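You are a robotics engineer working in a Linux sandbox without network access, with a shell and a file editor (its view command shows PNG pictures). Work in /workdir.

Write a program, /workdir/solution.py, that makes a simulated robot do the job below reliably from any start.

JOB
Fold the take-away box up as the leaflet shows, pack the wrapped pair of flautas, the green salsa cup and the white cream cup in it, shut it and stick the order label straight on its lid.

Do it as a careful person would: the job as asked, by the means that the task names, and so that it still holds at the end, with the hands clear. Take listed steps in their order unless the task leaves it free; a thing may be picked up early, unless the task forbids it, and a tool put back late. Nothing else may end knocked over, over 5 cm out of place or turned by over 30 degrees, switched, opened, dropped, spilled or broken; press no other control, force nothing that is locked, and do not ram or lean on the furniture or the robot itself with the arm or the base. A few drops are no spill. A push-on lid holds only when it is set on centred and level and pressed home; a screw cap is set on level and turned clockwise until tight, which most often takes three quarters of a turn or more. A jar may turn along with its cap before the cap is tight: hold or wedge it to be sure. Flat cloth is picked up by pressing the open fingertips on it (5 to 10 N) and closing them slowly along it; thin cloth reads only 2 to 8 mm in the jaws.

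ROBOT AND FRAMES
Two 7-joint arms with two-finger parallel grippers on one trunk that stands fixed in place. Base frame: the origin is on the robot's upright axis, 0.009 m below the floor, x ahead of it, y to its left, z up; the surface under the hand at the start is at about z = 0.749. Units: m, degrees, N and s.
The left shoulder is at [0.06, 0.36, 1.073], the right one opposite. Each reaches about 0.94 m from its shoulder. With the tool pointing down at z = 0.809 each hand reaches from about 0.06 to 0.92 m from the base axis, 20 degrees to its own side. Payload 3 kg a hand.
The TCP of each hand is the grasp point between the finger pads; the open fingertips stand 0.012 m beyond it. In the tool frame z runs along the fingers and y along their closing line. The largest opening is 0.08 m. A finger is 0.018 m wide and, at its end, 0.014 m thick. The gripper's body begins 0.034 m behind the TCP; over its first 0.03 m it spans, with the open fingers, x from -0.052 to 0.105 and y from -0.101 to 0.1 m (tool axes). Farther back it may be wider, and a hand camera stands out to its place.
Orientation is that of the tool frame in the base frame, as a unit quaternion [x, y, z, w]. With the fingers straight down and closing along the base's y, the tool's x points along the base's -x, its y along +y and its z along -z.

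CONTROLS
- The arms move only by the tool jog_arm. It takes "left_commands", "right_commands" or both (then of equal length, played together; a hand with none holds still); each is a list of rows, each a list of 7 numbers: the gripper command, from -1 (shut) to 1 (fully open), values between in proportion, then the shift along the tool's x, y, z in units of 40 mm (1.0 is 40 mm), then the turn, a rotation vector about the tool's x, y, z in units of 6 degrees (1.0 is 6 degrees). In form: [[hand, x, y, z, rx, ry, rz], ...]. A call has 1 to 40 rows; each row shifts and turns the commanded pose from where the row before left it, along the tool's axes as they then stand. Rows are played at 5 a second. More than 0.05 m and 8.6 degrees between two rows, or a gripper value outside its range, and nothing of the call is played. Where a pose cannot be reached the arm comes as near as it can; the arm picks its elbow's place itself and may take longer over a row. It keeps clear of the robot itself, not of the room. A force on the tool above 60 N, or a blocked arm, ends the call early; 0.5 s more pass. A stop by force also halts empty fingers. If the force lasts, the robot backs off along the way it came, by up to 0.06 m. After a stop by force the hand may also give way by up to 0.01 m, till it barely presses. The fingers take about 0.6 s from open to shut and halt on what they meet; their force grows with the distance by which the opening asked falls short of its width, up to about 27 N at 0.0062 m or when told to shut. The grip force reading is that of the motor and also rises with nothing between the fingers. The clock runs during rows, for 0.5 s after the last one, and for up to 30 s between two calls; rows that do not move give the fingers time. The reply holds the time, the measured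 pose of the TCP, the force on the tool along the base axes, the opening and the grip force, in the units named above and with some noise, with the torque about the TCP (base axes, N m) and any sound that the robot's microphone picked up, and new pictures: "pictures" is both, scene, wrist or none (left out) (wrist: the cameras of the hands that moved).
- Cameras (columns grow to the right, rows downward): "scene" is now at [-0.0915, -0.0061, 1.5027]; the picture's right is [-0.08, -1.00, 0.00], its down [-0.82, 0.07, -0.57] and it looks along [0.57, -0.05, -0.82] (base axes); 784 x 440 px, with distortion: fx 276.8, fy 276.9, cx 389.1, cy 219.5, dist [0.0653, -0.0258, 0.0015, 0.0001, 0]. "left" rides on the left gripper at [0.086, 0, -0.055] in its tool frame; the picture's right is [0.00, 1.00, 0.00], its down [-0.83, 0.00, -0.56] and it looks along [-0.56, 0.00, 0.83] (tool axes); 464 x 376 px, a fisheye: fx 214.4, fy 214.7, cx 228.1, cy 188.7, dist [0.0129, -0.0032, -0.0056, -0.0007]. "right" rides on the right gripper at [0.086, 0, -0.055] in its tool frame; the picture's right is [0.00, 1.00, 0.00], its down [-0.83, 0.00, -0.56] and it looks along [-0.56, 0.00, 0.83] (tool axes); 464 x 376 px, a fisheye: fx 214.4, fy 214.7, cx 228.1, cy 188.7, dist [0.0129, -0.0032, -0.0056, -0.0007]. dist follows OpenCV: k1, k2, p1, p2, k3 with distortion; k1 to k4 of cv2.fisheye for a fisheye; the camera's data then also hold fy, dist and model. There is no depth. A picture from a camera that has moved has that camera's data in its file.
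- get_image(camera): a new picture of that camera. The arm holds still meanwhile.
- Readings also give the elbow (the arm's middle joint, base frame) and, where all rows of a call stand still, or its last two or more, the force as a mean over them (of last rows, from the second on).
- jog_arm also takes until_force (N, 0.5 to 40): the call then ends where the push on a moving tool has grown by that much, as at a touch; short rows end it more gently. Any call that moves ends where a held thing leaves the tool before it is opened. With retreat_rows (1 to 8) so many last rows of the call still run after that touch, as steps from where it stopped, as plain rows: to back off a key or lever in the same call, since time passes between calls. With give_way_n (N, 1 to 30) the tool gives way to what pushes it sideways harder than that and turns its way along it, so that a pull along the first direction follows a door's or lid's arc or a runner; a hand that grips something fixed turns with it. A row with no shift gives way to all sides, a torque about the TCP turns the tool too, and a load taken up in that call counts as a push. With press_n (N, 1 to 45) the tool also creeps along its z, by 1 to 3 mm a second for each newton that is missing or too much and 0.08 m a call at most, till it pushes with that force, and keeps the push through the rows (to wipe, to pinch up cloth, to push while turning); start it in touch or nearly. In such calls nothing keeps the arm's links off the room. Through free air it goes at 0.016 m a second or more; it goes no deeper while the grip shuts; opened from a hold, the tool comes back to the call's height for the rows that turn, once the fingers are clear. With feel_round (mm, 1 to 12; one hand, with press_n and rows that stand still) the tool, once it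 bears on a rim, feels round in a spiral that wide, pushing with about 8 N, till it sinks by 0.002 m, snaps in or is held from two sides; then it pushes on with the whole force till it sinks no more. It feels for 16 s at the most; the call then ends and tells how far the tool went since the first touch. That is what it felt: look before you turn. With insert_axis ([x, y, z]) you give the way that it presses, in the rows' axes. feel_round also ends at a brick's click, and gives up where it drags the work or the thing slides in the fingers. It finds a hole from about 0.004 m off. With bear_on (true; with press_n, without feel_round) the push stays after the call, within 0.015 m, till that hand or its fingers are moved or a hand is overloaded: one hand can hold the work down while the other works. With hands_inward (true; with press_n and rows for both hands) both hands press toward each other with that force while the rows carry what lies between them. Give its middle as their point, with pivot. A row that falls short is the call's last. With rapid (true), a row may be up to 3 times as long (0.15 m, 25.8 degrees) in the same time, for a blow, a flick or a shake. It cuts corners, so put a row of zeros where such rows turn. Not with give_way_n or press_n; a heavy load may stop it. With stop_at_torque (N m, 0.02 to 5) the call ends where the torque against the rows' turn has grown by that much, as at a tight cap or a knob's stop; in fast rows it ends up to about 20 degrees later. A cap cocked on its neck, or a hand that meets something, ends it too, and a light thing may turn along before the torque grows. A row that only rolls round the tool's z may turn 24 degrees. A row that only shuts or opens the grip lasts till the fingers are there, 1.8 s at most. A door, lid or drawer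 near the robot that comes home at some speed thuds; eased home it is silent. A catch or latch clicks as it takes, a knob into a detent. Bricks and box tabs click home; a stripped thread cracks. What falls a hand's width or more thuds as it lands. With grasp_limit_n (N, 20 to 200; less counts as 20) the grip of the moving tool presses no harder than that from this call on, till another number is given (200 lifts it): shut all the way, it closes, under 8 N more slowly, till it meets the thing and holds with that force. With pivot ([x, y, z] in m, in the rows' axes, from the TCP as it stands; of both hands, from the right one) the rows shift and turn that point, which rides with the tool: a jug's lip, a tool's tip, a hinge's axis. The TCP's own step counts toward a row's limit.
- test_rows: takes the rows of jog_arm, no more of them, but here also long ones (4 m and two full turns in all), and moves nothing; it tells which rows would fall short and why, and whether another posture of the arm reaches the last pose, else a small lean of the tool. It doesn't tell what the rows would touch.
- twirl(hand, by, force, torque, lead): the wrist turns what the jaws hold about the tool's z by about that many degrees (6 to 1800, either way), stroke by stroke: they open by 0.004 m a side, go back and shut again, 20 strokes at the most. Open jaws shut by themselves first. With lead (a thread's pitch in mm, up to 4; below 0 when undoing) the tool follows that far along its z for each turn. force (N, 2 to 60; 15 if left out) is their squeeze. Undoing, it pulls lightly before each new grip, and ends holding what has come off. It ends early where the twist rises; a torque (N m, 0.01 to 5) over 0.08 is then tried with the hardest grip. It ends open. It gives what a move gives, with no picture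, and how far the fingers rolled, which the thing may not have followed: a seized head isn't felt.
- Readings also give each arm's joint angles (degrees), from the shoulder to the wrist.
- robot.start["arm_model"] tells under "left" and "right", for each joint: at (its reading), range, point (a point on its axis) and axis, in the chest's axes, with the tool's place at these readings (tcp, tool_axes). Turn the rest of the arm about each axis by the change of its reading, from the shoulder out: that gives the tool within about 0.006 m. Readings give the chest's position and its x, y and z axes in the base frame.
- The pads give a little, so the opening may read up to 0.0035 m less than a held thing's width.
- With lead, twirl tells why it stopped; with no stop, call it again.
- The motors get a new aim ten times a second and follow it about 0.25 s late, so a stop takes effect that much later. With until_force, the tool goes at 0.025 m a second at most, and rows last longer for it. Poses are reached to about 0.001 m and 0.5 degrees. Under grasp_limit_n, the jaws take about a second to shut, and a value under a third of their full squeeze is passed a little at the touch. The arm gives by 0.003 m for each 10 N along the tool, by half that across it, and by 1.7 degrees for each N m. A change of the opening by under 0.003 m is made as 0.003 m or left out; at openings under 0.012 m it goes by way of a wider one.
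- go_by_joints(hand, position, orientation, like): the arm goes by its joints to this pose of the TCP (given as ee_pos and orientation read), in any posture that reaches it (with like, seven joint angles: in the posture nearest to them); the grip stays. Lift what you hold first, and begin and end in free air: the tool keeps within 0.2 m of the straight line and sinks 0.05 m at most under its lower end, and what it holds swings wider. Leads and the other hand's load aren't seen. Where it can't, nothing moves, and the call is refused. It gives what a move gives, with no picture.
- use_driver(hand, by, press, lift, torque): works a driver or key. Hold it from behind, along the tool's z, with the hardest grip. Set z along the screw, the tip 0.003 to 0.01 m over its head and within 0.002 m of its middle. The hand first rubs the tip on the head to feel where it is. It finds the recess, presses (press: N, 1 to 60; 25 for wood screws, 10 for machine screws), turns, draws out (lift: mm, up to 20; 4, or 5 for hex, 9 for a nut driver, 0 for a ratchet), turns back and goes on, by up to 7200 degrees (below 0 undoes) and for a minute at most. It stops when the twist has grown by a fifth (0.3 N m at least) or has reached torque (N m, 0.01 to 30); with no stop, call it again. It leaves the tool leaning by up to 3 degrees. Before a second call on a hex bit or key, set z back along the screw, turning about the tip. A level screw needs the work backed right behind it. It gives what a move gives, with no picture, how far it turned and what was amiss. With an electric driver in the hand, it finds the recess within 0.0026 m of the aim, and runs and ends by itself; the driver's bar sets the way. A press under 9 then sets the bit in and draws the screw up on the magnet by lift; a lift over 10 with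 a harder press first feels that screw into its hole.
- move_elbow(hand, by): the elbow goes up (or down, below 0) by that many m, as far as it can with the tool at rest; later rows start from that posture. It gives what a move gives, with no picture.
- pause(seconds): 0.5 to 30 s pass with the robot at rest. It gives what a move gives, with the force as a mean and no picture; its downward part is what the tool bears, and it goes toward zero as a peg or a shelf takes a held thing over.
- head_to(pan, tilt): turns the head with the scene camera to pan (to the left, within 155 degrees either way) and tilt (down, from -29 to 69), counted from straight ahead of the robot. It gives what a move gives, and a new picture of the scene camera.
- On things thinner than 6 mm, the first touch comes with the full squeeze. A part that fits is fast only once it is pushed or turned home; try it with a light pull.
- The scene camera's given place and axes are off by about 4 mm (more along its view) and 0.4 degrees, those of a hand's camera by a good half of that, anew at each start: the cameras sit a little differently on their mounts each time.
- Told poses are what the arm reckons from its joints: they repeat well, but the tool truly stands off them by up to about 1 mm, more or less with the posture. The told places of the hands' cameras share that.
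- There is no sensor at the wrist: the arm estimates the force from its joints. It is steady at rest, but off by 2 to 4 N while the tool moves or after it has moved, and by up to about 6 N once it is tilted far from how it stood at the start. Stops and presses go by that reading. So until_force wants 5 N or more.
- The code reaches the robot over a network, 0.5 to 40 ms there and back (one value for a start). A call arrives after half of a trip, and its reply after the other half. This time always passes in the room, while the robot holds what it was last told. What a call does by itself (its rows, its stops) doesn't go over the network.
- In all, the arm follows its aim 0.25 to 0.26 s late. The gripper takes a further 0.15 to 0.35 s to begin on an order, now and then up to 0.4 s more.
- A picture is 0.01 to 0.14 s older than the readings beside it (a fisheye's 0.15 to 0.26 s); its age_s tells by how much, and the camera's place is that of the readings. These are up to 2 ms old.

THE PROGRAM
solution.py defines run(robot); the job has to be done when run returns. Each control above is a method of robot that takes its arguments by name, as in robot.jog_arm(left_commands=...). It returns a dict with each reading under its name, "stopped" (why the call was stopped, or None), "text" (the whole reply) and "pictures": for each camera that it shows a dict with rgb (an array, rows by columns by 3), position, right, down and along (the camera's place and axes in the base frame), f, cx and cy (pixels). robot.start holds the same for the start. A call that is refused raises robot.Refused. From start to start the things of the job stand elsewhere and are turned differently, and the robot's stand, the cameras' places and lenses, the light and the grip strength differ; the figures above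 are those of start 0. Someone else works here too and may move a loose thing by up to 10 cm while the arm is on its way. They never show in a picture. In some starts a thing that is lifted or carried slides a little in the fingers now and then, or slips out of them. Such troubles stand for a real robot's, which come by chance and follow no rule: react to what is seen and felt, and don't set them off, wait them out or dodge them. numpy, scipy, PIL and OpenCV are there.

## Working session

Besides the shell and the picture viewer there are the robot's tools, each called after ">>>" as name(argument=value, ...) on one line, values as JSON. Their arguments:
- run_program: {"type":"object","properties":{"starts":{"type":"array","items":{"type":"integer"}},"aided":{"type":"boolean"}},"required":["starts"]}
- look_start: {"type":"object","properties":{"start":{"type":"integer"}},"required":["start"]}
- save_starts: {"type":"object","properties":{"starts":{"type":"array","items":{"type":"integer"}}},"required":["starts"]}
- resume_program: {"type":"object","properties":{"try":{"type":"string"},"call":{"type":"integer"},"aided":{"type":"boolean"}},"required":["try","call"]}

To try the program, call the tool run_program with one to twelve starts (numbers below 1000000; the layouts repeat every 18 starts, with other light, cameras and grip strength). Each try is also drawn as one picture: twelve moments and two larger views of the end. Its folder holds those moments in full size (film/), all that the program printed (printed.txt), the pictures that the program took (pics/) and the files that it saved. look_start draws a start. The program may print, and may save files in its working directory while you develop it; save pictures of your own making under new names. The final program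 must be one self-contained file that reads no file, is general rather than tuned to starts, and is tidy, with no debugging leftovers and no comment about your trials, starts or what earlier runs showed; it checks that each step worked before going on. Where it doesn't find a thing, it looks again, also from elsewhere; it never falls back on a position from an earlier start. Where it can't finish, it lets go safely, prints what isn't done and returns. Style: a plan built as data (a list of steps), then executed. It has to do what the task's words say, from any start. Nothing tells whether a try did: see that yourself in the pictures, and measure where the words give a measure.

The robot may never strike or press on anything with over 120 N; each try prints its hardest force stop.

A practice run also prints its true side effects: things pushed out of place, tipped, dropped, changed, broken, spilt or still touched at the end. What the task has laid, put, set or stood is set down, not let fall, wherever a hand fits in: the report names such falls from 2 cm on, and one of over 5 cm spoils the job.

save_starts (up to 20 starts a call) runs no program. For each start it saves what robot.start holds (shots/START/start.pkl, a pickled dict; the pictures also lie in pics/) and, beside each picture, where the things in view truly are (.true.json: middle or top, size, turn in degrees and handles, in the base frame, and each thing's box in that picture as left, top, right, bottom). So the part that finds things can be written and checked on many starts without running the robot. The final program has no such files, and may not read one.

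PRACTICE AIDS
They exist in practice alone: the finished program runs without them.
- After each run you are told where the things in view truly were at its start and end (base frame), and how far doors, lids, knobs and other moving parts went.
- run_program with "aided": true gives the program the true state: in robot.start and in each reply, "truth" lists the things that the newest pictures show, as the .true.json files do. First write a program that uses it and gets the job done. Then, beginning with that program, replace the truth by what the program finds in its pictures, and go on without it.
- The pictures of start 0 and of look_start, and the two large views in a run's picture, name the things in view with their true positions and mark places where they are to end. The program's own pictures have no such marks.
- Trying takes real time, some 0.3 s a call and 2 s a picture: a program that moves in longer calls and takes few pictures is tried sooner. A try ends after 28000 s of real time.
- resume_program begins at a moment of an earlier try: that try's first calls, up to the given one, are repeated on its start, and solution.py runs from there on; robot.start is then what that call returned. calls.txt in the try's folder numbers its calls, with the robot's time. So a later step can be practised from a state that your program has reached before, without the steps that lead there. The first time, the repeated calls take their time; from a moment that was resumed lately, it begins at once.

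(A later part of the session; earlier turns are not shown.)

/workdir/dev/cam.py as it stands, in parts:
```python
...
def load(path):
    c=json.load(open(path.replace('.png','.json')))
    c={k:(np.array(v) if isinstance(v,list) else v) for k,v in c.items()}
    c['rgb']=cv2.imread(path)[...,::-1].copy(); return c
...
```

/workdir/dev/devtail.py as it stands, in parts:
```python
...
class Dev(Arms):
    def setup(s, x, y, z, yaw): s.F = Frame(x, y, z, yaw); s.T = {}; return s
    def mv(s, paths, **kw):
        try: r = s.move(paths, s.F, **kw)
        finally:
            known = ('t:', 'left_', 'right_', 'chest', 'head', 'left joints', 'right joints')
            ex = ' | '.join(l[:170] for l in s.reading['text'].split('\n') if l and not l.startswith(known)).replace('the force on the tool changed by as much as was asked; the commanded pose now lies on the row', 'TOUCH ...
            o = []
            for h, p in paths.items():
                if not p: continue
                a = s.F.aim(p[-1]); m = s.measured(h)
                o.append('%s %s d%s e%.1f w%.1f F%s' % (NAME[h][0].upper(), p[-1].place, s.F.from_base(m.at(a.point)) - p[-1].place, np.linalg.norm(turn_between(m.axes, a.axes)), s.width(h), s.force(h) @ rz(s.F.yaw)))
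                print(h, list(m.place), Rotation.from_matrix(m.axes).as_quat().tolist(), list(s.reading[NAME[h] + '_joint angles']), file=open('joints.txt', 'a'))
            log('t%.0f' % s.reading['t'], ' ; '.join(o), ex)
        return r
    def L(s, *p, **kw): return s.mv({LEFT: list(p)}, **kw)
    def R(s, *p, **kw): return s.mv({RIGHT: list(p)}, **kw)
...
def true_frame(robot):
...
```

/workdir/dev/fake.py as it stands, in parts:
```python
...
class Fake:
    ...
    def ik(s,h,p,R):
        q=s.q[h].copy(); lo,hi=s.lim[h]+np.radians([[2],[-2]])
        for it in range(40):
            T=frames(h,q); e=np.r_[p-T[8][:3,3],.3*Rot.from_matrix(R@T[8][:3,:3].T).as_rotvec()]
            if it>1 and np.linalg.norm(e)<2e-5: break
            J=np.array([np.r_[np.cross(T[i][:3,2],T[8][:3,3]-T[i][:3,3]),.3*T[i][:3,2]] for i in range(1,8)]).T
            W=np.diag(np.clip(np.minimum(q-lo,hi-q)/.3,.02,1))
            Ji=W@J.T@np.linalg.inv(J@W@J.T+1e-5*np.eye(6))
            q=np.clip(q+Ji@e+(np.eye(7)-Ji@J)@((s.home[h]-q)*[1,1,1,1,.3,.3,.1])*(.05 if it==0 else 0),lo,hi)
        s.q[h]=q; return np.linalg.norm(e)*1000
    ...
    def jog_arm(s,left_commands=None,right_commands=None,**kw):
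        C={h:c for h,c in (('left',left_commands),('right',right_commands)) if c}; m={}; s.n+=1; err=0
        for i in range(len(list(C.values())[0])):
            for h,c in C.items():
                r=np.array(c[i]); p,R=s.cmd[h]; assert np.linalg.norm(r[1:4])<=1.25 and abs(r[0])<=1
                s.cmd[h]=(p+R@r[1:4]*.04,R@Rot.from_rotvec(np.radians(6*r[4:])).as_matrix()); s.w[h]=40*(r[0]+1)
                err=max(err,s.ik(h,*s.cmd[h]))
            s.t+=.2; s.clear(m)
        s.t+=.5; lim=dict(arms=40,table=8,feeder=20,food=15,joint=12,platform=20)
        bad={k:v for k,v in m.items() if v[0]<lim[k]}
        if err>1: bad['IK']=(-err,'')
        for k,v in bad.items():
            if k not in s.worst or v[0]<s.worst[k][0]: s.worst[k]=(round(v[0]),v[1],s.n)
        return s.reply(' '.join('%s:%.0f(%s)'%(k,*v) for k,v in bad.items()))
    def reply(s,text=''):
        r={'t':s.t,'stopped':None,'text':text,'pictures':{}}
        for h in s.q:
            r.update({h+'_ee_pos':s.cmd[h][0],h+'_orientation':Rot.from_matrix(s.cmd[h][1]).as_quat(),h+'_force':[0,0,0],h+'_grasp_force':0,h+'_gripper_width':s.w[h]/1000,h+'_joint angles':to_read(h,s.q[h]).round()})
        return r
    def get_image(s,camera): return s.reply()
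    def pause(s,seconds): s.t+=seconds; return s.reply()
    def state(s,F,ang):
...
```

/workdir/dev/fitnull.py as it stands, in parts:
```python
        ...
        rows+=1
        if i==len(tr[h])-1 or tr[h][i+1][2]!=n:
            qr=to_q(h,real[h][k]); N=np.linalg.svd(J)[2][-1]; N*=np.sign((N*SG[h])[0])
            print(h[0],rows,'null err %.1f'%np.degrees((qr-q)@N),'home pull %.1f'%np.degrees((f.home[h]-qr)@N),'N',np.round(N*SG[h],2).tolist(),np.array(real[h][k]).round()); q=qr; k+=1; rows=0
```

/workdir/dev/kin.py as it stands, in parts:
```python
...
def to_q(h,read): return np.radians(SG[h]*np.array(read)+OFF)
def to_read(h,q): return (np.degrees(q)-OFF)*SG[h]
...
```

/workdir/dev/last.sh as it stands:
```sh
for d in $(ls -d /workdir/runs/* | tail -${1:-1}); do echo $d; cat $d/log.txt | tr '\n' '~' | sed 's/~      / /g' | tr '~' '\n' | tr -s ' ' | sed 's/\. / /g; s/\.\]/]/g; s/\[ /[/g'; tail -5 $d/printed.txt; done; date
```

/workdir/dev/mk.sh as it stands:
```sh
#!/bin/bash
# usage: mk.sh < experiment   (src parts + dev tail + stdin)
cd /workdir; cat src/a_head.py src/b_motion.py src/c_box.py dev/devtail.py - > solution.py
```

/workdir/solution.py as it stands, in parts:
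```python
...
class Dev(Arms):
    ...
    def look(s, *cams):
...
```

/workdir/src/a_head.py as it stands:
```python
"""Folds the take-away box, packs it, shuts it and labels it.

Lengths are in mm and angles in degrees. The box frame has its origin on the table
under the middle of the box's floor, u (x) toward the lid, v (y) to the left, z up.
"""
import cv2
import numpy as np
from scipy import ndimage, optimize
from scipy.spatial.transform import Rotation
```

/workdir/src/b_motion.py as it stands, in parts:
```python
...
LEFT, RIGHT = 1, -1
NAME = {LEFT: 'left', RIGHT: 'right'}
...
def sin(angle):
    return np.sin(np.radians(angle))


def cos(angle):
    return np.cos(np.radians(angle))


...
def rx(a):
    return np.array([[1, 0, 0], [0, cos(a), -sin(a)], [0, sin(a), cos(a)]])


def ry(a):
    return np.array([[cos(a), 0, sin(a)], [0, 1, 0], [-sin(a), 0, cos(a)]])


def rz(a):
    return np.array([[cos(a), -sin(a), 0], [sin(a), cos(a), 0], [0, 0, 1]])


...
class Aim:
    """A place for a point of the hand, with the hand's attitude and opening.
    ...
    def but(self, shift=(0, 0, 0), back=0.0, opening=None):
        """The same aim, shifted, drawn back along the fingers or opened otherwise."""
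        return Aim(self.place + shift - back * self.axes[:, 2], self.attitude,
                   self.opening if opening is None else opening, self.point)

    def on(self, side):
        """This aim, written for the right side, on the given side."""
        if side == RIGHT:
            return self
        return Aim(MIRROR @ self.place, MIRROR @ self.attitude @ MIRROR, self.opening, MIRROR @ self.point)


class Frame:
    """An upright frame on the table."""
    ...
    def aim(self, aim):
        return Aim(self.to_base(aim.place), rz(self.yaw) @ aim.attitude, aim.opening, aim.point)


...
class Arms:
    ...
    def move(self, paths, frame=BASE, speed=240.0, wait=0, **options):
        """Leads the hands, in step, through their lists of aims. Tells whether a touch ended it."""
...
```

```bash
cd /workdir && sed -i "s/        if i==len(tr\[h\])-1 or tr\[h\]\[i+1\]\[2\]!=n:/        if n!=3 and (i==len(tr[h])-1 or tr[h][i+1][2]!=n):/; s/,'N',np.round(N\*SG\[h\],2).tolist()//" dev/fitnull.py && python dev/fitnull.py | tr -s ' '
```

```text
l 15 null err -0.3 home pull -15.2 [ 19. 30. 11. 131. -16. 21. -37.]
l 4 null err -0.0 home pull -15.3 [ 21. 31. 11. 130. -16. 20. -35.]
l 11 null err -0.2 home pull -15.0 [ 23. 31. 13. 131. -20. 20. -39.]
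l 7 null err -0.7 home pull -8.0 [ 16. 15. 22. 135. -10. 32. -47.]
l 15 null err 7.5 home pull -9.9 [ 47. 17. 13. 149. -56. 14. 21.]
l 5 null err 0.0 home pull -8.8 [ 50. 24. 8. 145. -64. 12. 28.]
l 1 null err 0.3 home pull -25.0 [ 56. 21. 4. 145. -74. 16. 39.]
l 2 null err 0.1 home pull -38.5 [ 62. 18. 3. 146. -83. 23. 51.]
l 2 null err -0.2 home pull -43.4 [ 66. 14. 4. 148. -86. 33. 58.]
l 2 null err -0.4 home pull -49.4 [ 65. 8. 3. 151. -98. 30. 66.]
l 2 null err -0.4 home pull -49.9 [ 62. 2. 1. 153. -111. 25. 71.]
l 2 null err -0.4 home pull -45.7 [ 59. -1. -2. 151. -119. 17. 73.]
l 1 null err -0.2 home pull -50.4 [ 58. 2. -2. 150. -123. 17. 77.]
l 3 null err -0.0 home pull -50.4 [ 58. 2. -2. 150. -123. 17. 77.]
l 1 null err -0.2 home pull -55.3 [ 55. 3. -5. 146. -116. 5. 66.]
l 1 null err -0.3 home pull -50.1 [ 58. 2. -2. 149. -123. 16. 76.]
l 2 null err -0.3 home pull -55.8 [ 58. 4. 0. 150. -124. 16. 81.]
l 1 null err -0.2 home pull -74.0 [ 57. 8. 0. 147. -128. 9. 86.]
l 1 null err -0.4 home pull -119.0 [ 53. 13. 2. 143. -135. 3. 93.]
l 1 null err 1.2 home pull -169.9 [ 42. 19. 12. 137. -145. -3. 103.]
l 2 null err 1.4 home pull 172.1 [ 31. 28. 19. 131. -148. -10. 102.]
r 15 null err -1.5 home pull -41.1 [ 14. 28. 3. 133. -5. 19. -78.]
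r 4 null err -0.2 home pull -42.6 [ 16. 29. 3. 133. -5. 18. -76.]
r 11 null err -1.1 home pull -45.8 [ 17. 21. 1. 151. -3. 7. -66.]
r 7 null err -1.5 home pull -3.7 [ 14. 0. 4. 154. 0. 25. -70.]
r 15 null err 4.5 home pull -16.6 [ 24. 30. 2. 126. 19. 60. 14.]
r 2 null err -0.1 home pull -17.5 [ 24. 31. 2. 125. 19. 59. 14.]
r 5 null err -0.8 home pull -15.6 [ 14. 19. -6. 126. 8. 74. 5.]
```

```bash
cd /workdir && python - <<'E'
s=open('dev/fake.py').read()
s=s.replace("W=np.diag(np.clip(np.minimum(q-lo,hi-q)/.3,.02,1))","W=np.diag(np.clip(np.minimum(q-lo,hi-q)/.12,.02,1))")
s=s.replace("q=np.clip(q+Ji@e+(np.eye(7)-Ji@J)@((s.home[h]-q)*[1,1,1,1,.3,.3,.1])*(.05 if it==0 else 0),lo,hi)","q=np.clip(q+Ji@e*(.4 if it<3 else 1)+(np.eye(7)-Ji@J)@(s.home[h]-q)*(.003 if it==0 else 0),lo,hi)")
s=s.replace("    def get_image(s,camera)","""    def go_by_joints(s,hand,position,orientation,like):
        s.q[hand]=to_q(hand,like); s.cmd[hand]=(np.array(position),Rot.from_quat(orientation).as_matrix()); e=s.ik(hand,*s.cmd[hand]); s.t+=3; return s.reply('IK %.0f'%e)
    def get_image(s,camera)""")
s=s.replace("return s.reply(' '.join('%s:%.0f(%s)'%(k,*v) for k,v in bad.items()))","return s.reply(' '.join('%s:%.0f(%s)'%(k,*v) for k,v in bad.items())+(''.join(' '+str(to_read(h,s.q[h]).round().astype(int).tolist()) for h in C) if os.environ.get('J') else ''))")
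open('dev/fake.py','w').write(s)
E
python - <<'E'
import json,glob
for n in range(18):
    th={}
    for f in glob.glob(f'/workdir/shots/{n}/pics/*.true.json'):
        for t in json.load(open(f))['things']: th[t['name']]=t
    print(n,*['%s %d,%d,%d'%(k.split()[-1] if 'cup' not in k else k[:5],1000*th[k]['centre'][0],1000*th[k]['centre'][1],th[k]['yaw']) for k in ('pink prep board','order label','wrapped pair of flautas') if k in th],sep=' | ')
E
dev/mk.sh <<'E'
def main(robot):
    import os
    ex, eyaw, cy = [float(a) for a in os.environ.get('EDGE', '332,4.8,-60').split(',')]; SL = float(os.environ.get('SL', 0))
    x, y, z, yaw = true_frame(robot); B = Dev(robot).setup(x, y, z, yaw)
    both = lambda *aims: {h: [a.on(h) for a in aims] for h in NAME}
    cage = Aim((133.5, -130.5, -1.2), rz(90))
    B.mv(both(cage.but((4, -11, 120)), cage.but((4, -11, 10))))
    B.mv(both(cage.but((4, -11, 0)), cage), speed=30)
    F0 = B.F; F1 = Frame(ex + 124.5 - 20 - (cy + 100) * sin(eyaw), cy, z, eyaw)
    B.move({h: [Frame(*(F0.origin + s * (F1.origin - F0.origin)), F0.yaw + s * (F1.yaw - F0.yaw)).aim(cage.on(h)) for s in np.linspace(.1, 1, 10)] for h in NAME}, speed=70)
    B.F = F1
    B.mv(both(cage.but((3, -8, 0)), cage.but((3, -8, 110))), speed=100)
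    hold = Aim((95, -38, 2.6), ry(38), 80, (-9, 0, 0)); v = 75
    def scoop(a, lean, r=184.5, up=10, side=0): return Aim((61.5 - r * cos(a), v, 1.3 + r * sin(a)), ry(-lean) @ rx(-side * SL / 20) @ rz(-90), 80, (0, -40, -up))
    def carry(th, al, w=0): return Aim((61.5 - 123 * cos(th) - 40 * cos(al), v, 1.3 + 123 * sin(th) + 40 * sin(al)), ry(al - 90) @ rx(-SL) @ rz(-90), w, (0, 0, -6))
    B.mv({RIGHT: [hold.but((0, -60, 100)), hold.but((0, 0, 8))], LEFT: [Aim((-60, 130, 110), rz(-90), 80), scoop(0, 10, 192).but((0, 0, 30))]})
    B.R(hold.but((0, 0, -7)), speed=40)
    B.L(scoop(0, 10, 192), scoop(0, 10), speed=40); B.state()
    B.L(*[scoop(a, lean, side=side) for a, lean, side in ((2, 16, 0), (5, 25, 0), (10, 35, 0), (20, 38, 8), (30, 38, 15), (42, 36, 20))], speed=100)
    B.L(carry(54, 54, 80), speed=80); B.L(carry(54, 54), wait=2)
    B.R(hold.but((0, 0, 10)), hold.but((60, -150, 100)))
    B.L(*[carry(th, al) for th, al in ((40, 58), (30, 65), (20, 72), (10, 80), (0, 90))], speed=100)
E
for c in "0 217,-2.7,-90" "0 217,-2.7,0" "14 332,4.8,-60" "12 402,3.5,-60"; do set -- $c; echo $c; J=1 EDGE=$2 python dev/fake.py $1 | sed -n '4p;7,8p;11p' | sed 's/[LR] \[[^]]*\]//g'; done
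```

```text
0 | board 428,272,-81 | label 407,-470,-85 | flautas 486,282,-81
1 | board 516,171,-91 | label 431,-565,-98 | flautas 570,170,-91
2 | label 526,-589,-68 | flautas 453,158,64
3 | board 370,330,85 | label 510,-446,-47 | flautas 313,335,85
4 | board 504,377,-82 | label 485,-372,-89 | flautas 558,384,-82
5 | board 423,220,8 | label 417,-530,-77 | flautas 416,273,8
6 | board 402,373,-25 | label 381,-426,-105 | flautas 424,421,-25
7 | board 521,217,2 | label 439,-562,-115 | flautas 519,273,2
8 | board 521,288,-91 | label 404,-467,-87 | flautas 579,287,-91
9 | board 501,353,107 | label 500,-428,-59 | flautas 447,337,107
10 | label 492,-474,-126 | flautas 575,247,-94
11 | board 438,366,-100 | label 518,-478,-58 | flautas 495,356,-100
12 | board 565,363,-74 | label 573,-389,-72 | flautas 617,378,-74
13 | board 480,468,-22 | label 533,-370,-63 | flautas 500,517,-22
14 | board 447,317,-78 | label 583,-401,-75 | flautas 502,328,-78
15 | board 643,209,85 | label 495,-491,-102 | flautas 589,214,85
16 | board 458,258,-12 | label 426,-557,-72 | flautas 469,309,-12
17 | board 543,204,-101 | label 576,-539,-102 | flautas 595,194,-101
0 217,-2.7,-90
t13  w80.0 ;  w80.0  [41, 17, 17, 150, -60, 15, 23] [22, 30, 5, 126, 18, 60, 15]
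   #0 near lfB-front:0, rfA-back:0, rfB-back:1, rblock-lid:9, rfB-right back ear:2
t18  w80.0  [54, -2, 10, 153, -73, 32, 37]
t21  w80.0  [12, 19, -4, 126, 8, 74, 5]
0 217,-2.7,0
t13  w80.0 ;  w80.0 joint:2(l4) [-7, 19, 52, 159, -88, 21, 35] [32, 35, 3, 116, 23, 63, 20]
   #0 near lfB-front:1, rfA-back:0, rfB-back:1, rblock-lid:9, rfB-right back ear:2
t18  w80.0 joint:7(l4) [9, -20, 46, 167, -73, 15, 33]
t21  w80.0 joint:9(l4) [22, 22, -5, 121, 14, 75, 11]
14 332,4.8,-60
t13  w80.0 ;  w80.0  [47, 21, 1, 145, -47, 11, 8] [21, 47, 6, 95, 9, 75, 16]
   #0 near lfA-floor:3, lfB-front:0, rfA-back:0, rfB-back:0, rblock-lid:6, rfB-right back ear:1
t18  w80.0  [76, 5, -26, 146, -76, 28, 34]
t21  w80.0  [11, 41, 0, 90, 4, 88, 5]
12 402,3.5,-60
t15  w80.0 ;  w80.0  [40, 26, 2, 138, -40, 12, -6] [18, 58, 7, 74, 6, 84, 17]
   #0 near lfA-floor:3, lfB-front:0, rfA-back:0, rfB-back:1, rblock-lid:6, rfB-right back ear:2
t20  w80.0  [89, 17, -47, 139, -71, 15, 26]
t23  w80.0  [8, 55, 2, 65, 2, 98, 6]
```

```bash
cd /workdir && sed -n '/^def main/,$p' solution.py | sed "/import os/d; s/ex, eyaw, cy = .*/ex, eyaw, cy, SL = 332, 4.8, -60, 0/" > tmp/e23.py && cat >> tmp/e23.py <<'E'
    B.look('left')
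    B.F = Frame(480, -60, z + 1, 0)
    B.L(carry(0, 90), speed=80); B.F = Frame(480, -60, z, 0); B.look('left')
    B.L(carry(0, 65), speed=80); B.L(carry(0, 65, 40), wait=2)
    side = Aim((0, 212, 2.6), rz(-90), 80)
    B.L(carry(0, 65, 40).but((0, 0, 60)), side.but((0, 0, 80)), side.but((0, 0, 8))); B.L(side.but((0, 0, -7)), speed=40); B.look('left', 'right')
    def push(th, r, v, d, lean): return Aim((61.5 + r * cos(th) + d * sin(th), v, 1.3 + r * sin(th) - d * cos(th)), rx(lean) @ rz(90))
    pre = push(21, 140, -160, 28, 35)
    B.R(pre.but((0, 0, 60)), pre); B.state(front=45, back=21)
    arc = [(21, 140, -132, 28, 35), (40, 130, -126, 27, 55), (65, 120, -118, 28, 60), (90, 120, -112, 24, 60), (120, 120, -112, 16, 55), (145, 120, -105, 14, 45), (160, 115, -90, 10, 30), (170, 100, -70, 6, 15), (176, 70, -60, 3, 10)]
    for a in arc[:6]:
        B.R(push(*a), speed=120); B.look('right'); B.state(back=a[0])
    B.R(*[push(*a) for a in arc[4:0:-1]], speed=120); B.look('right')
    B.R(*[push(*a) for a in arc[2:7]], speed=150); B.look('right'); B.state(back=160)
    B.R(*[push(*a) for a in arc[5:0:-1]], speed=120); B.look('right')
    B.R(*[push(*a) for a in arc[2:8]], speed=150); B.look('right'); B.state(back=170, front=25)
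    B.R(push(*arc[8]), speed=60); B.look('right')
    B.R(*[push(*a) for a in arc[7:0:-1]], speed=120); B.look('right', 'left')
E
dev/mk.sh < tmp/e23.py; J=1 python dev/fake.py 14 | sed 's/[LR] \[[^]]*\]//g; s/lf.-left inner:1, //g' | grep -v '^ *$' | tail -n +12
```

```text
t23  w0.0  [38, 21, 9, 143, -11, 17, -28]
t24  w0.0  [32, 24, 10, 136, -12, 20, -38]
t25  w0.0  [92, 33, -46, 143, -47, -5, 11]
t26  w40.0  [92, 33, -46, 143, -46, -5, 11]
t29  w80.0  [31, 25, -4, 141, 6, 14, -68]
t29  w80.0  [30, 28, -3, 140, 7, 12, -69]
t33  w0.0 feeder:5(rcam) [-21, 47, 30, 107, 26, 33, -112]
   #1 near lfB-left inner:1
t34  w0.0 feeder:9(rcam) [-19, 48, 30, 106, 26, 31, -110]
   #2 near rfA-right wing:1, rfB-right wing:1
t35  w0.0 feeder:1(rcam) [-36, 51, 45, 111, 37, 38, -125]
   #3 near rfA-right wing:0
t36  w0.0 feeder:4(rcam) [-44, 47, 52, 120, 43, 38, -130]
   #4 near rblock-right wing:8, rfA-right wing:1
t37  w0.0  [-52, 41, 59, 131, 49, 36, -133]
   #5 near rbody-right wing:4, rfA-right wing:0
t38  w0.0  [-58, 35, 66, 143, 55, 29, -138]
   #6 near rfA-right wing:1
t40  w0.0  [-54, 32, 67, 150, 59, 17, -139]
   #7 near rfA-right wing:1
t43  w0.0 feeder:2(rcam) [-37, 52, 45, 111, 36, 37, -125]
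t45  w0.0 feeder:5(rcam) [-34, 28, 57, 150, 55, 6, -126]
   #8 near rfA-right wing:1
t49  w0.0 feeder:2(rcam) [-37, 52, 45, 111, 36, 37, -124]
t52  w0.0 feeder:5(rcam) [5, 23, 26, 147, 37, 5, -98]
   #9 near rfA-lid:1, lfB-left inner:1
t53  w0.0  [21, 27, 11, 141, 27, 9, -87]
t57  w0.0 feeder:2(rcam) [-38, 53, 47, 111, 33, 36, -123]
```

```bash
cd /workdir && sed -i 's/332, 4.8, -60, 0/332, 4.8, -35, 0/; s/Frame(480, -60/Frame(480, -35/g' tmp/e23.py && dev/mk.sh < tmp/e23.py; python dev/fake.py 14 | grep -E 'feeder|arms|food|joint|table'
```

```text
t33 R [ 202.2 -160.    25.3] w0.0 feeder:12(rcam)
t34 R [ 202.2 -132.    25.3] w0.0 feeder:15(rcam)
t35 R [ 178.4 -126.    64.2] w0.0 feeder:19(rcam)
```

>>> run_program(starts=[14], aided=true)

```text
start 14: the program ran to its end; ended at 25 s after 12 calls; force stops 1, the hardest at 60 N; side effects: order box front is still touched; picture: runs/023_start14/film.png
truly, at the start (base frame, m): take-away box middle [0.506, -0.002, 0.741], turned -96.0 degrees; wrapped pair of flautas middle [0.502, 0.328, 0.76], turned -78.0 degrees; take-away box inside top [0.509, -0.003, 0.743], turned -96.0 degrees; green salsa cup middle [0.4, 0.346, 0.76], turned -78.0 degrees; white cream cup middle [0.415, 0.272, 0.76], turned -78.0 degrees; order label middle [0.583, -0.401, 0.815], turned -75.0 degrees; take-away box right wall top middle [0.487, -0.166, 0.741], turned to 0.0 degrees (shut 90.0, open 0.0); take-away box right outer wall middle [0.491, -0.131, 0.741], turned to 0.0 degrees (shut 90.0, open 0.0); take-away box right inner wall middle [0.483, -0.2, 0.741], turned to 0.0 degrees (shut 90.0, open 0.0); take-away box left inner wall middle [0.528, 0.196, 0.741], turned to 0.0 degrees (shut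 90.0, open 0.0); pink prep board middle [0.447, 0.317, 0.743], turned -78.0 degrees; take-away box right back ear middle [0.583, -0.134, 0.741], turned to 0.0 degrees (shut 90.0, open 0.0); take-away box left wall top middle [0.524, 0.162, 0.741], turned to 0.0 degrees (shut 90.0, open 0.0); take-away box left outer wall middle [0.52, 0.127, 0.741], turned to 0.0 degrees (shut 90.0, open 0.0); take-away box right front ear middle [0.401, -0.113, 0.741], turned to -0.0 degrees (shut 90.0, open 0.0); take-away box left front ear middle [0.428, 0.13, 0.741], turned to -0.0 degrees (shut 90.0, open 0.0)
truly, at the end (base frame, m): take-away box middle [0.432, -0.032, 0.742], turned -85.0 degrees; wrapped pair of flautas middle [0.502, 0.328, 0.76], turned -78.0 degrees; take-away box inside top [0.436, -0.031, 0.743], turned -85.0 degrees; green salsa cup middle [0.4, 0.346, 0.76], turned -78.0 degrees; white cream cup middle [0.415, 0.272, 0.76], turned -78.0 degrees; order label middle [0.583, -0.401, 0.815], turned -75.0 degrees; take-away box left front ear middle [0.36, 0.085, 0.772], turned to 0.0 degrees (shut 90.0, open 0.0); take-away box front wall middle [0.37, -0.037, 0.773], turned to 87.9 degrees (shut 90.0, open 0.0); take-away box left outer wall middle [0.421, 0.098, 0.742], turned to 0.3 degrees (shut 90.0, open 0.0); take-away box right lid wing middle [0.62, -0.127, 0.781], turned to 0.1 degrees (shut 90.0, open 0.0); take-away box left wall top middle [0.419, 0.133, 0.742], turned to 0.0 degrees (shut 90.0, open 0.0); take-away box right back ear middle [0.532, -0.146, 0.751], turned to 0.0 degrees (shut 90.0, open 0.0); take-away box left inner wall middle [0.416, 0.167, 0.742], turned to 0.0 degrees (shut 90.0, open 0.0); take-away box left back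 ear middle [0.512, 0.098, 0.751], turned to 0.0 degrees (shut 90.0, open 0.0); take-away box back wall middle [0.523, -0.024, 0.751], turned to 18.8 degrees (shut 90.0, open 0.0); take-away box right inner wall middle [0.448, -0.23, 0.743], turned to -0.0 degrees (shut 90.0, open 0.0)
truly, parts that move: take-away box right wall top turns from 90 (shut) to 0 (open) degrees: 0 at the start, 0 to 0 on the way, 0 at the end; take-away box right outer wall turns from 90 (shut) to 0 (open) degrees: 0 at the start, 0 to 0.6 on the way, 0.6 at the end; take-away box right inner wall turns from 90 (shut) to 0 (open) degrees: 0 at the start, 0 to 0 on the way, -0 at the end; take-away box left inner wall turns from 90 (shut) to 0 (open) degrees: 0 at the start, 0 to 0 on the way, 0 at the end; take-away box right back ear turns from 90 (shut) to 0 (open) degrees: 0 at the start, 0 to 0 on the way, 0 at the end; take-away box left wall top turns from 90 (shut) to 0 (open) degrees: 0 at the start, 0 to 0 on the way, 0 at the end; take-away box left outer wall turns from 90 (shut) to 0 (open) degrees: 0 at the start, 0 to 0.4 on the way, 0.3 at the end; take-away box right front ear turns from 90 (shut) to 0 (open) degrees: -0 at the start, -0 to -0 on the way, -0 at the end
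```

```bash
cd /workdir && bash dev/last.sh | tail -n +9
```

```text
t19 L [-34.3 75 133.2] d[-0.7 0.7 -0.7] e0.3 w79.9 F[-2.9 2 2.5] 
t21 L [-34.3 75 133.2] d[-1.1 0.6 -0.1] e0.5 w2.2 F[-2.6 1.3 2.7] 
t23 R [155 -188 102.6] d[-0.1 -0.2 1.3] e0.3 w80.1 F[-0.5 -0.1 -0.3] 
t25 L [-61.5 75 41.3] d[0.2 0.4 2.4] e1.2 w2.4 F[-0.4 0 1.2] stops so far: 1, the hardest at 60 N | stopped in row 7 (left hand): the force on the tool passed its limit at 60 N (the readings are from after the stop); the commanded pose is now the measured one
TROUBLE stopped in row 7 (left hand): the force on the tool passed its limit at 60 N (the readings are from after the stop); the commanded pose is now the measured one
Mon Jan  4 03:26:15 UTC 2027
```

```bash
cd /workdir && (echo "def main(robot):
    z = 740; v = 75; B = Dev(robot).setup(432, -34, z, 5)
    def carry(th, al, w=0): return Aim((61.5 - 123 * cos(th) - 40 * cos(al), v, 5 + 123 * sin(th) + 40 * sin(al)), ry(al - 90) @ rz(-90), w, (0, 0, -6))"; sed -n '/B.F = Frame(480, -35, z + 1/,$p' tmp/e23.py) > tmp/e24.py && dev/mk.sh < tmp/e24.py
```

```text
(no output)
```

>>> resume_program(try="023_start14", call=12, aided=true)

```text
start 14: the program ran to its end; ended at 61 s after 34 calls; force stops 1, the hardest at 60 N; side effects: order box left side is still touched; order box front is still touched; order box left front ear is still touched; picture: runs/024_start14/film.png
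truly, at the start (base frame, m): take-away box middle [0.506, -0.002, 0.741], turned -96.0 degrees; wrapped pair of flautas middle [0.502, 0.328, 0.76], turned -78.0 degrees; take-away box inside top [0.509, -0.003, 0.743], turned -96.0 degrees; green salsa cup middle [0.4, 0.346, 0.76], turned -78.0 degrees; white cream cup middle [0.415, 0.272, 0.76], turned -78.0 degrees; order label middle [0.583, -0.401, 0.815], turned -75.0 degrees; take-away box right wall top middle [0.487, -0.166, 0.741], turned to 0.0 degrees (shut 90.0, open 0.0); take-away box right outer wall middle [0.491, -0.131, 0.741], turned to 0.0 degrees (shut 90.0, open 0.0); take-away box right inner wall middle [0.483, -0.2, 0.741], turned to 0.0 degrees (shut 90.0, open 0.0); take-away box left inner wall middle [0.528, 0.196, 0.741], turned to 0.0 degrees (shut 90.0, open 0.0); pink prep board middle [0.447, 0.317, 0.743], turned -78.0 degrees; take-away box right back ear middle [0.583, -0.134, 0.741], turned to 0.0 degrees (shut 90.0, open 0.0); take-away box left wall top middle [0.524, 0.162, 0.741], turned to 0.0 degrees (shut 90.0, open 0.0); take-away box left outer wall middle [0.52, 0.127, 0.741], turned to 0.0 degrees (shut 90.0, open 0.0); take-away box right front ear middle [0.401, -0.113, 0.741], turned to -0.0 degrees (shut 90.0, open 0.0); take-away box left front ear middle [0.428, 0.13, 0.741], turned to -0.0 degrees (shut 90.0, open 0.0)
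truly, at the end (base frame, m): take-away box middle [0.503, 0.044, 0.741], turned -107.0 degrees; wrapped pair of flautas middle [0.524, 0.345, 0.76], turned -57.0 degrees; take-away box inside top [0.506, 0.043, 0.743], turned -107.0 degrees; green salsa cup middle [0.4, 0.346, 0.76], turned -78.0 degrees; white cream cup middle [0.415, 0.272, 0.76], turned -78.0 degrees; order label middle [0.583, -0.401, 0.815], turned -75.0 degrees; take-away box left front ear middle [0.458, 0.185, 0.762], turned to 0.0 degrees (shut 90.0, open 0.0); take-away box left outer wall middle [0.54, 0.169, 0.741], turned to -0.0 degrees (shut 90.0, open 0.0); take-away box right lid wing middle [0.642, -0.113, 0.781], turned to 0.3 degrees (shut 90.0, open 0.0); take-away box left wall top middle [0.55, 0.202, 0.742], turned to 8.0 degrees (shut 90.0, open 0.0); take-away box left inner wall middle [0.56, 0.234, 0.75], turned to 6.4 degrees (shut 90.0, open 0.0); take-away box front wall middle [0.422, 0.068, 0.763], turned to 44.6 degrees (shut 90.0, open 0.0); take-away box right back ear middle [0.554, -0.099, 0.751], turned to 0.2 degrees (shut 90.0, open 0.0); pink prep board middle [0.447, 0.317, 0.743], turned -78.0 degrees; take-away box left back ear middle [0.624, 0.135, 0.751], turned to 0.0 degrees (shut 90.0, open 0.0); take-away box lid middle [0.673, -0.007, 0.781], turned to -0.1 degrees (shut 90.0, open 0.0)
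truly, parts that move: take-away box right wall top turns from 90 (shut) to 0 (open) degrees: 0 at the start, 0 to 0 on the way, -0 at the end; take-away box right outer wall turns from 90 (shut) to 0 (open) degrees: 0 at the start, 0 to 0.6 on the way, 0.2 at the end; take-away box right inner wall turns from 90 (shut) to 0 (open) degrees: 0 at the start, 0 to 0 on the way, -0 at the end; take-away box left inner wall turns from 90 (shut) to 0 (open) degrees: 0 at the start, 0 to 6.4 on the way, 6.4 at the end; take-away box right back ear turns from 90 (shut) to 0 (open) degrees: 0 at the start, 0 to 0.2 on the way, 0.2 at the end; take-away box left wall top turns from 90 (shut) to 0 (open) degrees: 0 at the start, 0 to 8.2 on the way, 8 at the end; take-away box left outer wall turns from 90 (shut) to 0 (open) degrees: 0 at the start, 0 to 1 on the way, -0 at the end; take-away box right front ear turns from 90 (shut) to 0 (open) degrees: -0 at the start, -0 to -0 on the way, 0 at the end
```

```bash
cd /workdir && bash dev/last.sh
```

```text
/workdir/runs/024_start14
t26 L [-61.5 75 45 ] d[-0.4 0.9 -0.6] e0.1 w2.4 F[-0.6 0.3 0.4] stops so far: 1, the hardest at 60 N box [0 4 2] y0 t1 FW=88.2
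t27 L [-78.4 75 41.3] d[0.5 0.5 -0.5] e0.1 w2.2 F[-1.8 1.1 2.7] stops so far: 1, the hardest at 60 N
t29 L [-78.4 75 41.3] d[-0.2 -0.1 -0.3] e0.1 w40.3 F[-1.4 0.6 1.7] stops so far: 1, the hardest at 60 N
t31 L [0 212 10.6] d[0.2 0.2 -0.5] e0.3 w80.1 F[0.6 0.6 -0.2] stops so far: 1, the hardest at 60 N
t32 L [0 212 -4.4] d[1.5 -0.6 6 ] e1.3 w79.6 F[-3.6 2.1 16.4] stops so far: 1, the hardest at 60 N box [22 79 1] y-17 t0 BW=18.8 FW=45.2 LIW=6.4 LWT=8.2
t36 R [202.2 -160 25.3] d[-0.4 -0 0.7] e0.1 w0.0 F[-0.8 -0.1 1.8] stops so far: 1, the hardest at 60 N
t37 R [202.2 -132 25.3] d[-0.8 -0.2 0.6] e0.1 w0.0 F[-0.9 -0.2 0.2] stops so far: 1, the hardest at 60 N box [22 79 1] y-17 t0 FW=45 LIW=6.4 LWT=8.2 TF=0.8
t38 R [178.4 -126 64.2] d[-0.7 0 0.5] e0.3 w0.0 F[1.1 -0.5 -0.5] stops so far: 1, the hardest at 60 N box [22 79 1] y-17 t0 FW=44.9 LIW=6.4 LWT=8.2
t39 R [137.6 -118 98.2] d[-0.8 0.3 0.7] e0.5 w0.0 F[0.2 -3.2 0.2] stops so far: 1, the hardest at 60 N box [22 79 1] y-17 t0 FW=44.8 LIW=6.4 LWT=8.2
t40 R [85.5 -112 121.3] d[-0.4 -1 0.2] e0.3 w0.0 F[1.1 -1.1 1.1] stops so far: 1, the hardest at 60 N box [22 79 1] y-17 t0 FW=44.7 LIW=6.4 LWT=8.2
t42 R [15.4 -112 113.2] d[-0.7 -0.7 0.6] e0.2 w0.0 F[-0.2 0.3 1.1] stops so far: 1, the hardest at 60 N box [22 79 1] y-17 t0 FW=44.7 LIW=6.4 LWT=8.2
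t43 R [-28.8 -105 81.6] d[-0.5 -0.8 0.2] e0.2 w0.0 F[-0.2 -1.2 0 ] stops so far: 1, the hardest at 60 N box [22 79 1] y-17 t0 FW=44.7 LIW=6.4 LWT=8.1
t46 R [178.4 -126 64.2] d[-0.3 0.3 0.3] e0.4 w0.0 F[-0.9 -1.7 0.8] stops so far: 1, the hardest at 60 N box [22 79 1] y-17 t0 FW=44.7 LIW=6.4 LWT=8.1
t49 R [-43.1 -90 50 ] d[-0.1 -0.1 0.3] e0.2 w0.0 F[-1.2 0 1.3] stops so far: 1, the hardest at 60 N box [22 79 1] y-17 t0 FW=44.7 LIW=6.4 LWT=8.1
t52 R [178.4 -126 64.2] d[-0.2 0 -0 ] e0.2 w0.0 F[-1 -1.9 -0.1] stops so far: 1, the hardest at 60 N box [23 79 1] y-17 t0 FW=44.6 LIW=6.4 LWT=8
t56 R [-35.9 -70 24.6] d[-0.2 0 0 ] e0.2 w0.0 F[-0.8 -1.3 0.3] stops so far: 1, the hardest at 60 N box [23 79 1] y-17 t0 FW=44.6 LIW=6.4 LWT=8
t57 R [-8.1 -60 9.2] d[0.3 0.1 0.4] e0.2 w0.0 F[-2.2 -0.6 -1.5] stops so far: 1, the hardest at 60 N box [23 79 1] y-17 t0 FW=44.6 LIW=6.4 LWT=8
t61 R [178.4 -126 64.2] d[0.1 0.1 -0 ] e0.2 w0.0 F[-0.1 -1.4 0.6] stops so far: 1, the hardest at 60 N box [23 79 1] y-17 t0 FW=44.6 LIW=6.4 LWT=8
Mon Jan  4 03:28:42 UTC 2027
```

```bash
cd /workdir && sed -i "s/known = ('t:', /known = ('stops so far', 't:', /" dev/devtail.py && cat > tmp/e25.py <<'E'
def main(robot):
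    import os
    X, Y, z = [float(a) for a in os.environ.get('P', '480,-45,740').split(',')]
    v = 71; B = Dev(robot).setup(432, -30, z, 5)
    def carry(th, al, w=0): return Aim((61.5 - 123 * cos(th) - 40 * cos(al), v, 5 + 123 * sin(th) + 40 * sin(al)), ry(al - 90) @ rz(-90), w, (0, 0, -6))
    B.F = Frame(X, Y, z, 0)
    B.L(carry(0, 90), speed=80)
    B.L(carry(0, 68), speed=80); B.L(carry(0, 68, 64), wait=2)
    side = Aim((0, 212, 2.6), rz(-90), 80)
    def push(th, lean, depth, pitch=0, r=135, v=-140, y=40): return Aim((61.5 + r * cos(th) + 1.3 * sin(th), v, 1.3 + r * sin(th) - 1.3 * cos(th)), ry(pitch) @ rx(lean) @ rz(180), 80, (-9, y, -depth))
    pre = push(14, 32, 8).but((0, -14, 0))
    B.mv({LEFT: [carry(0, 68, 64).but(back=55), side.but((0, 0, 80)), side.but((0, 0, 8))], RIGHT: [pre.but((0, 0, 70))] * 2}); B.L(side.but((0, 0, -7)), speed=40); B.look('left', 'right')
    B.R(pre); B.state(front=45, back=19)
    arc = [(16, 34, 8), (35, 50, 14), (55, 66, 20), (75, 72, 20), (90, 72, 20, 10), (115, 60, 0, 20, 120, -122, 53), (140, 35, 0, 25, 115, -115, 53), (160, 5, 0, 22, 105, -110, 53), (168, 0, 0, 15, 85, -105, 53), (174, 0, 0, 10, 60, -105, 53)]
    for a in arc[:7]:
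        B.R(push(*a), speed=120); B.look('right'); B.state(back=a[0])
    B.R(*[push(*a) for a in arc[5:1:-1]], speed=150); B.look('right', 'left')
    B.R(*[push(*a) for a in arc[3:8]], speed=150); B.look('right', 'left'); B.state(back=160)
    B.R(*[push(*a) for a in arc[6:1:-1]], speed=150); B.look('right', 'left')
    B.R(*[push(*a) for a in arc[3:9]], speed=150); B.look('right', 'left'); B.state(back=168, front=30)
    B.R(push(*arc[9]), speed=40); B.look('right', 'left')
    B.R(*[push(*a) for a in arc[8:1:-1]], speed=150); B.look('right', 'left')
E
dev/mk.sh < tmp/e25.py; P=375,-90,749 J=1 python dev/fake.py 0 0 5 7 | sed 's/[LR] \[[^]]*\]//g; s/lf.-left inner:.,* *//g' | grep -v '^ *$' | tr '\n' '~' | sed 's/~   #/ #/g' | tr '~' '\n'
```

```text
t6  w0.0  [32, 19, 21, 144, -21, 19, -18]
t7  w0.0  [65, 18, -8, 144, -72, 17, 36]
t8  w64.0  [64, 18, -8, 144, -72, 17, 36]
t14  w80.0 ;  w80.0 joint:2(r7) [39, 18, -1, 155, 3, 7, -55] [-22, 19, 33, 131, 40, 34, -206]
t15  w80.0 joint:3(r7) [38, 21, -1, 154, 3, 5, -55]
t16  w80.0 joint:2(r7) [-26, 32, 36, 130, 35, 24, -207] #0 near 
t17  w80.0 joint:2(r7) [-28, 33, 40, 130, 35, 24, -207] #1 near rfA-right wing:2
t18  w80.0 joint:2(r7) [-58, 44, 64, 135, 27, 26, -207] #2 near rfA-right wing:1
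t19  w80.0 joint:2(r7) [-76, 59, 74, 142, 20, 29, -207] #3 near rfA-right wing:2
t20  w80.0 joint:3(r7) [-86, 64, 77, 150, 17, 30, -206] #4 near rfA-right wing:0
t20  w80.0 joint:5(r7) [-89, 59, 79, 152, 23, 34, -201] #5 near rfA-right wing:1
t22  w80.0  [-87, 48, 83, 156, 23, 35, -189] #6 near rfA-right wing:1
t23  w80.0  [-69, 30, 80, 156, 19, 34, -175] #7 near rfA-right wing:2
t25  w80.0 joint:4(r7) [-77, 62, 74, 142, 14, 28, -203]
t29  w80.0 joint:5(r7) [-27, 21, 52, 152, -5, 33, -149] #8 near rfA-right wing:0
t32  w80.0 joint:6(r7) [-77, 63, 74, 142, 12, 28, -201]
t36  w80.0 joint:6(r7) [-14, 23, 41, 150, -18, 27, -137] #9 near rfB-lid:0, rfA-right wing:0
t37  w80.0  [-9, 24, 34, 149, -25, 22, -132]
t41  w80.0 joint:8(r7) [-78, 64, 74, 142, 9, 28, -199]
```

```bash
cd /workdir && sed -i 's/ry(pitch) @ rx(lean) @ rz(180), 80, (-9, y, -depth)/ry(pitch) @ rx(lean), 80, (9, -y, -depth)/' tmp/e25.py && dev/mk.sh < tmp/e25.py; cat > dev/dry.sh <<'E'
python /workdir/dev/fake.py "$@" | sed 's/[LR] \[[^]]*\]//g; s/ *w[0-9.]*\.[0-9]//g' | grep -v '^ *$' | tr '\n' '~' | sed 's/~   #/ #/g' | tr '~' '\n' | tr -s ' ' | grep -vE '^t[0-9]+[ ;]*$'
E
P=375,-90,749 J=1 bash dev/dry.sh 0 0 5 7 | sed 's/lf.-left inner:.,* *//g'
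```

```text
t6 [32, 19, 21, 144, -21, 19, -18]
t7 [65, 18, -8, 144, -72, 17, 36]
t8 [64, 18, -8, 144, -72, 17, 36]
t11 ; [40, 18, -2, 155, 4, 7, -56] [8, 17, 2, 130, 53, 40, -33]
t12 [39, 21, -1, 154, 4, 5, -56]
t13 [7, 26, 4, 127, 59, 35, -41] #0 near 
t14 [7, 26, 5, 127, 61, 36, -42] #1 near rfB-right wing:1
t15 [-2, 21, 7, 131, 70, 51, -52] #2 near rfB-right wing:1
t15 [-8, 17, 8, 136, 77, 67, -60] #3 near rfB-right wing:1
t16 [-10, 12, 7, 143, 78, 74, -63] #4 near rfB-right wing:0
t17 [-11, 9, 7, 146, 76, 76, -54] #5 near rfB-right wing:0
t18 [-7, 4, 9, 151, 69, 68, -40] #6 near rfB-right wing:1
t20 [2, 4, 15, 152, 55, 51, -21] #7 near rfB-right wing:2
t22 [-8, 17, 7, 136, 77, 67, -60]
t25 [15, 13, 16, 151, 21, 35, 13] #8 near rfB-right wing:0
t29 [-8, 17, 8, 136, 77, 67, -60]
t32 [21, 16, 12, 151, 11, 26, 23] #9 near rfA-lid:0, rfB-right wing:0
t34 [23, 19, 9, 150, 7, 20, 25]
t38 [-9, 17, 8, 136, 77, 67, -60]
```

>>> resume_program(try="023_start14", call=12, aided=true)

```text
start 14: the program ran to its end; ended at 56 s after 35 calls; force stops 2, the hardest at 66 N; side effects: order box lid is still touched; order box left inner is still touched; picture: runs/025_start14/film.png
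truly, at the start (base frame, m): take-away box middle [0.506, -0.002, 0.741], turned -96.0 degrees; wrapped pair of flautas middle [0.502, 0.328, 0.76], turned -78.0 degrees; take-away box inside top [0.509, -0.003, 0.743], turned -96.0 degrees; green salsa cup middle [0.4, 0.346, 0.76], turned -78.0 degrees; white cream cup middle [0.415, 0.272, 0.76], turned -78.0 degrees; order label middle [0.583, -0.401, 0.815], turned -75.0 degrees; take-away box right wall top middle [0.487, -0.166, 0.741], turned to 0.0 degrees (shut 90.0, open 0.0); take-away box right outer wall middle [0.491, -0.131, 0.741], turned to 0.0 degrees (shut 90.0, open 0.0); take-away box right inner wall middle [0.483, -0.2, 0.741], turned to 0.0 degrees (shut 90.0, open 0.0); take-away box left inner wall middle [0.528, 0.196, 0.741], turned to 0.0 degrees (shut 90.0, open 0.0); pink prep board middle [0.447, 0.317, 0.743], turned -78.0 degrees; take-away box right back ear middle [0.583, -0.134, 0.741], turned to 0.0 degrees (shut 90.0, open 0.0); take-away box left wall top middle [0.524, 0.162, 0.741], turned to 0.0 degrees (shut 90.0, open 0.0); take-away box left outer wall middle [0.52, 0.127, 0.741], turned to 0.0 degrees (shut 90.0, open 0.0); take-away box right front ear middle [0.401, -0.113, 0.741], turned to -0.0 degrees (shut 90.0, open 0.0); take-away box left front ear middle [0.428, 0.13, 0.741], turned to -0.0 degrees (shut 90.0, open 0.0)
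truly, at the end (base frame, m): take-away box middle [0.517, -0.034, 0.741], turned -84.0 degrees; wrapped pair of flautas middle [0.502, 0.328, 0.76], turned -78.0 degrees; take-away box inside top [0.521, -0.033, 0.743], turned -84.0 degrees; green salsa cup middle [0.4, 0.346, 0.76], turned -78.0 degrees; white cream cup middle [0.415, 0.272, 0.76], turned -78.0 degrees; order label middle [0.583, -0.401, 0.815], turned -75.0 degrees; take-away box left inner wall middle [0.495, 0.164, 0.741], turned to 0.1 degrees (shut 90.0, open 0.0); take-away box left wall top middle [0.499, 0.13, 0.741], turned to -0.1 degrees (shut 90.0, open 0.0); take-away box right lid wing middle [0.483, -0.148, 0.76], turned to 15.4 degrees (shut 90.0, open 0.0); take-away box lid middle [0.47, -0.039, 0.767], turned to 49.4 degrees (shut 90.0, open 0.0); take-away box left outer wall middle [0.503, 0.096, 0.741], turned to 0.0 degrees (shut 90.0, open 0.0); take-away box right outer wall middle [0.531, -0.163, 0.741], turned to 0.1 degrees (shut 90.0, open 0.0); take-away box back wall middle [0.553, -0.03, 0.76], turned to 142.7 degrees (shut 90.0, open 0.0); take-away box front wall middle [0.425, -0.044, 0.745], turned to 6.3 degrees (shut 90.0, open 0.0); take-away box right back ear middle [0.572, -0.15, 0.765], turned to -13.4 degrees (shut 90.0, open 0.0); take-away box right front ear middle [0.44, -0.165, 0.744], turned to -0.4 degrees (shut 90.0, open 0.0)
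truly, parts that move: take-away box right wall top turns from 90 (shut) to 0 (open) degrees: 0 at the start, 0 to 0 on the way, -0 at the end; take-away box right outer wall turns from 90 (shut) to 0 (open) degrees: 0 at the start, 0 to 0.3 on the way, 0.1 at the end; take-away box right inner wall turns from 90 (shut) to 0 (open) degrees: 0 at the start, 0 to 0 on the way, -0 at the end; take-away box left inner wall turns from 90 (shut) to 0 (open) degrees: 0 at the start, 0 to 0.4 on the way, 0.1 at the end; take-away box right back ear turns from 90 (shut) to 0 (open) degrees: 0 at the start, -13.4 to 0 on the way, -13.4 at the end; take-away box left wall top turns from 90 (shut) to 0 (open) degrees: 0 at the start, -0.1 to 0.9 on the way, -0.1 at the end; take-away box left outer wall turns from 90 (shut) to 0 (open) degrees: 0 at the start, 0 to 3.6 on the way, 0 at the end; take-away box right front ear turns from 90 (shut) to 0 (open) degrees: -0 at the start, -3.4 to -0 on the way, -0.4 at the end
```

```bash
cd /workdir && bash dev/last.sh | sed 's/ d\[[^]]*\] e[0-9.]*//'
```

```text
/workdir/runs/025_start14
t26 L [-61.5 71 45 ] w2.4 F[-0.7 0.8 0.6] 
t27 L [-76.5 71 42.1] w2.4 F[-1.1 -0.3 2.8] 
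t29 L [-76.5 71 42.1] w64.2 F[-0.6 -0.2 1.2] 
t32 L [0 212 10.6] w80.1 F[-0.3 0.3 -0.4] ; R [192.8 -154 102.7] d[-0.4 -0.2 0.8] e0.1 w80.1 F[-2.5 0 1.2] 
t33 L [0 212 -4.4] w80.1 F[-5.9 3.3 22.5] box [1 -1 1] y0 t0 L=-0.6 TF=0.9
t34 R [192.8 -154 32.7] w80.1 F[-0.4 -0.5 0.6] 
t35 R [191.6 -140 37.3] w80.1 F[-1.3 -2.2 0.3] box [2 -1 2] y0 t0 L=-0.6 TF=0.9
t36 R [172.8 -140 77.7] w80.1 F[0.9 -0.9 1.2] box [2 -1 8] y0 t4 L=0.7 LBE=1.4 LOW=3.4 RLW=5.3 TF=0.9
t37 R [140 -140 111.1] w80.1 F[1 -1 -0.5] box [1 -1 10] y0 t4 L=4.2 LOW=3.6 LWT=0.6 RLW=12.1 TF=0.9
t38 R [97.7 -140 131.4] w80.1 F[2.3 0 0.4] box [0 -1 9] y-1 t4 L=6.6 LBE=-2.3 LOW=3.5 RLW=13.2 TF=0.9
t38 R [62.8 -140 136.3] w80.1 F[2 -3.1 0.8] box [0 -1 8] y-1 t3 L=6.4 LBE=-2.8 LOW=2.3 RLW=13.1 TF=0.9
t40 R [12 -122 110.6] w80.1 F[1.4 -4.2 0 ] box [0 -1 10] y-1 t4 L=5.7 LBE=-3.5 LOW=2.8 LWT=0.9 RLW=12.1 TF=0.9
t41 R [-25.8 -115 76.2] w80.1 F[-0.7 -1.7 3 ] box [0 -2 1] y-1 t0 BW=134.7 L=6 LBE=-1.4 RLW=7.3
t44 R [140 -140 111.1] w80.1 F[-0.3 -2.4 1.2] box [0 -2 1] y-1 t0 L=0.8 LBE=-1.4 RLW=1.5 TF=0.9
t47 R [-36.7 -110 38.4] w79.9 F[-1.3 -9.7 13 ] box [0 -2 1] y-1 t0 BW=139.6 FW=38 L=40.1 RBE=-4.7 RFE=-3.4 RLW=28.9
t50 R [140 -140 111.1] w80.1 F[1 -1.9 -0.2] box [0 -2 1] y-1 t0 L=16.8 LBE=-1 RBE=-1 RLW=16.7 TF=0.9
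t54 R [-21.4 -105 20.2] w78.5 F[-14.8 -17.2 42.1] box [15 5 1] y2 t0 BW=140.8 L=56.5 LBE=-6.1 RBE=-6.1 RLW=10.2
t56 R [2 -105 8.9] w80.1 F[-2.8 -0.5 9.1] stopped in row 4 (right hand): the force on the tool passed its limit at 66 N (the readings are from after the stop); the commanded pose is now the measured one
TROUBLE stopped in row 4 (right hand): the force on the tool passed its limit at 66 N (the readings are from after the stop); the commanded pose is now the measured one
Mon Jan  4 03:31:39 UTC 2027
```

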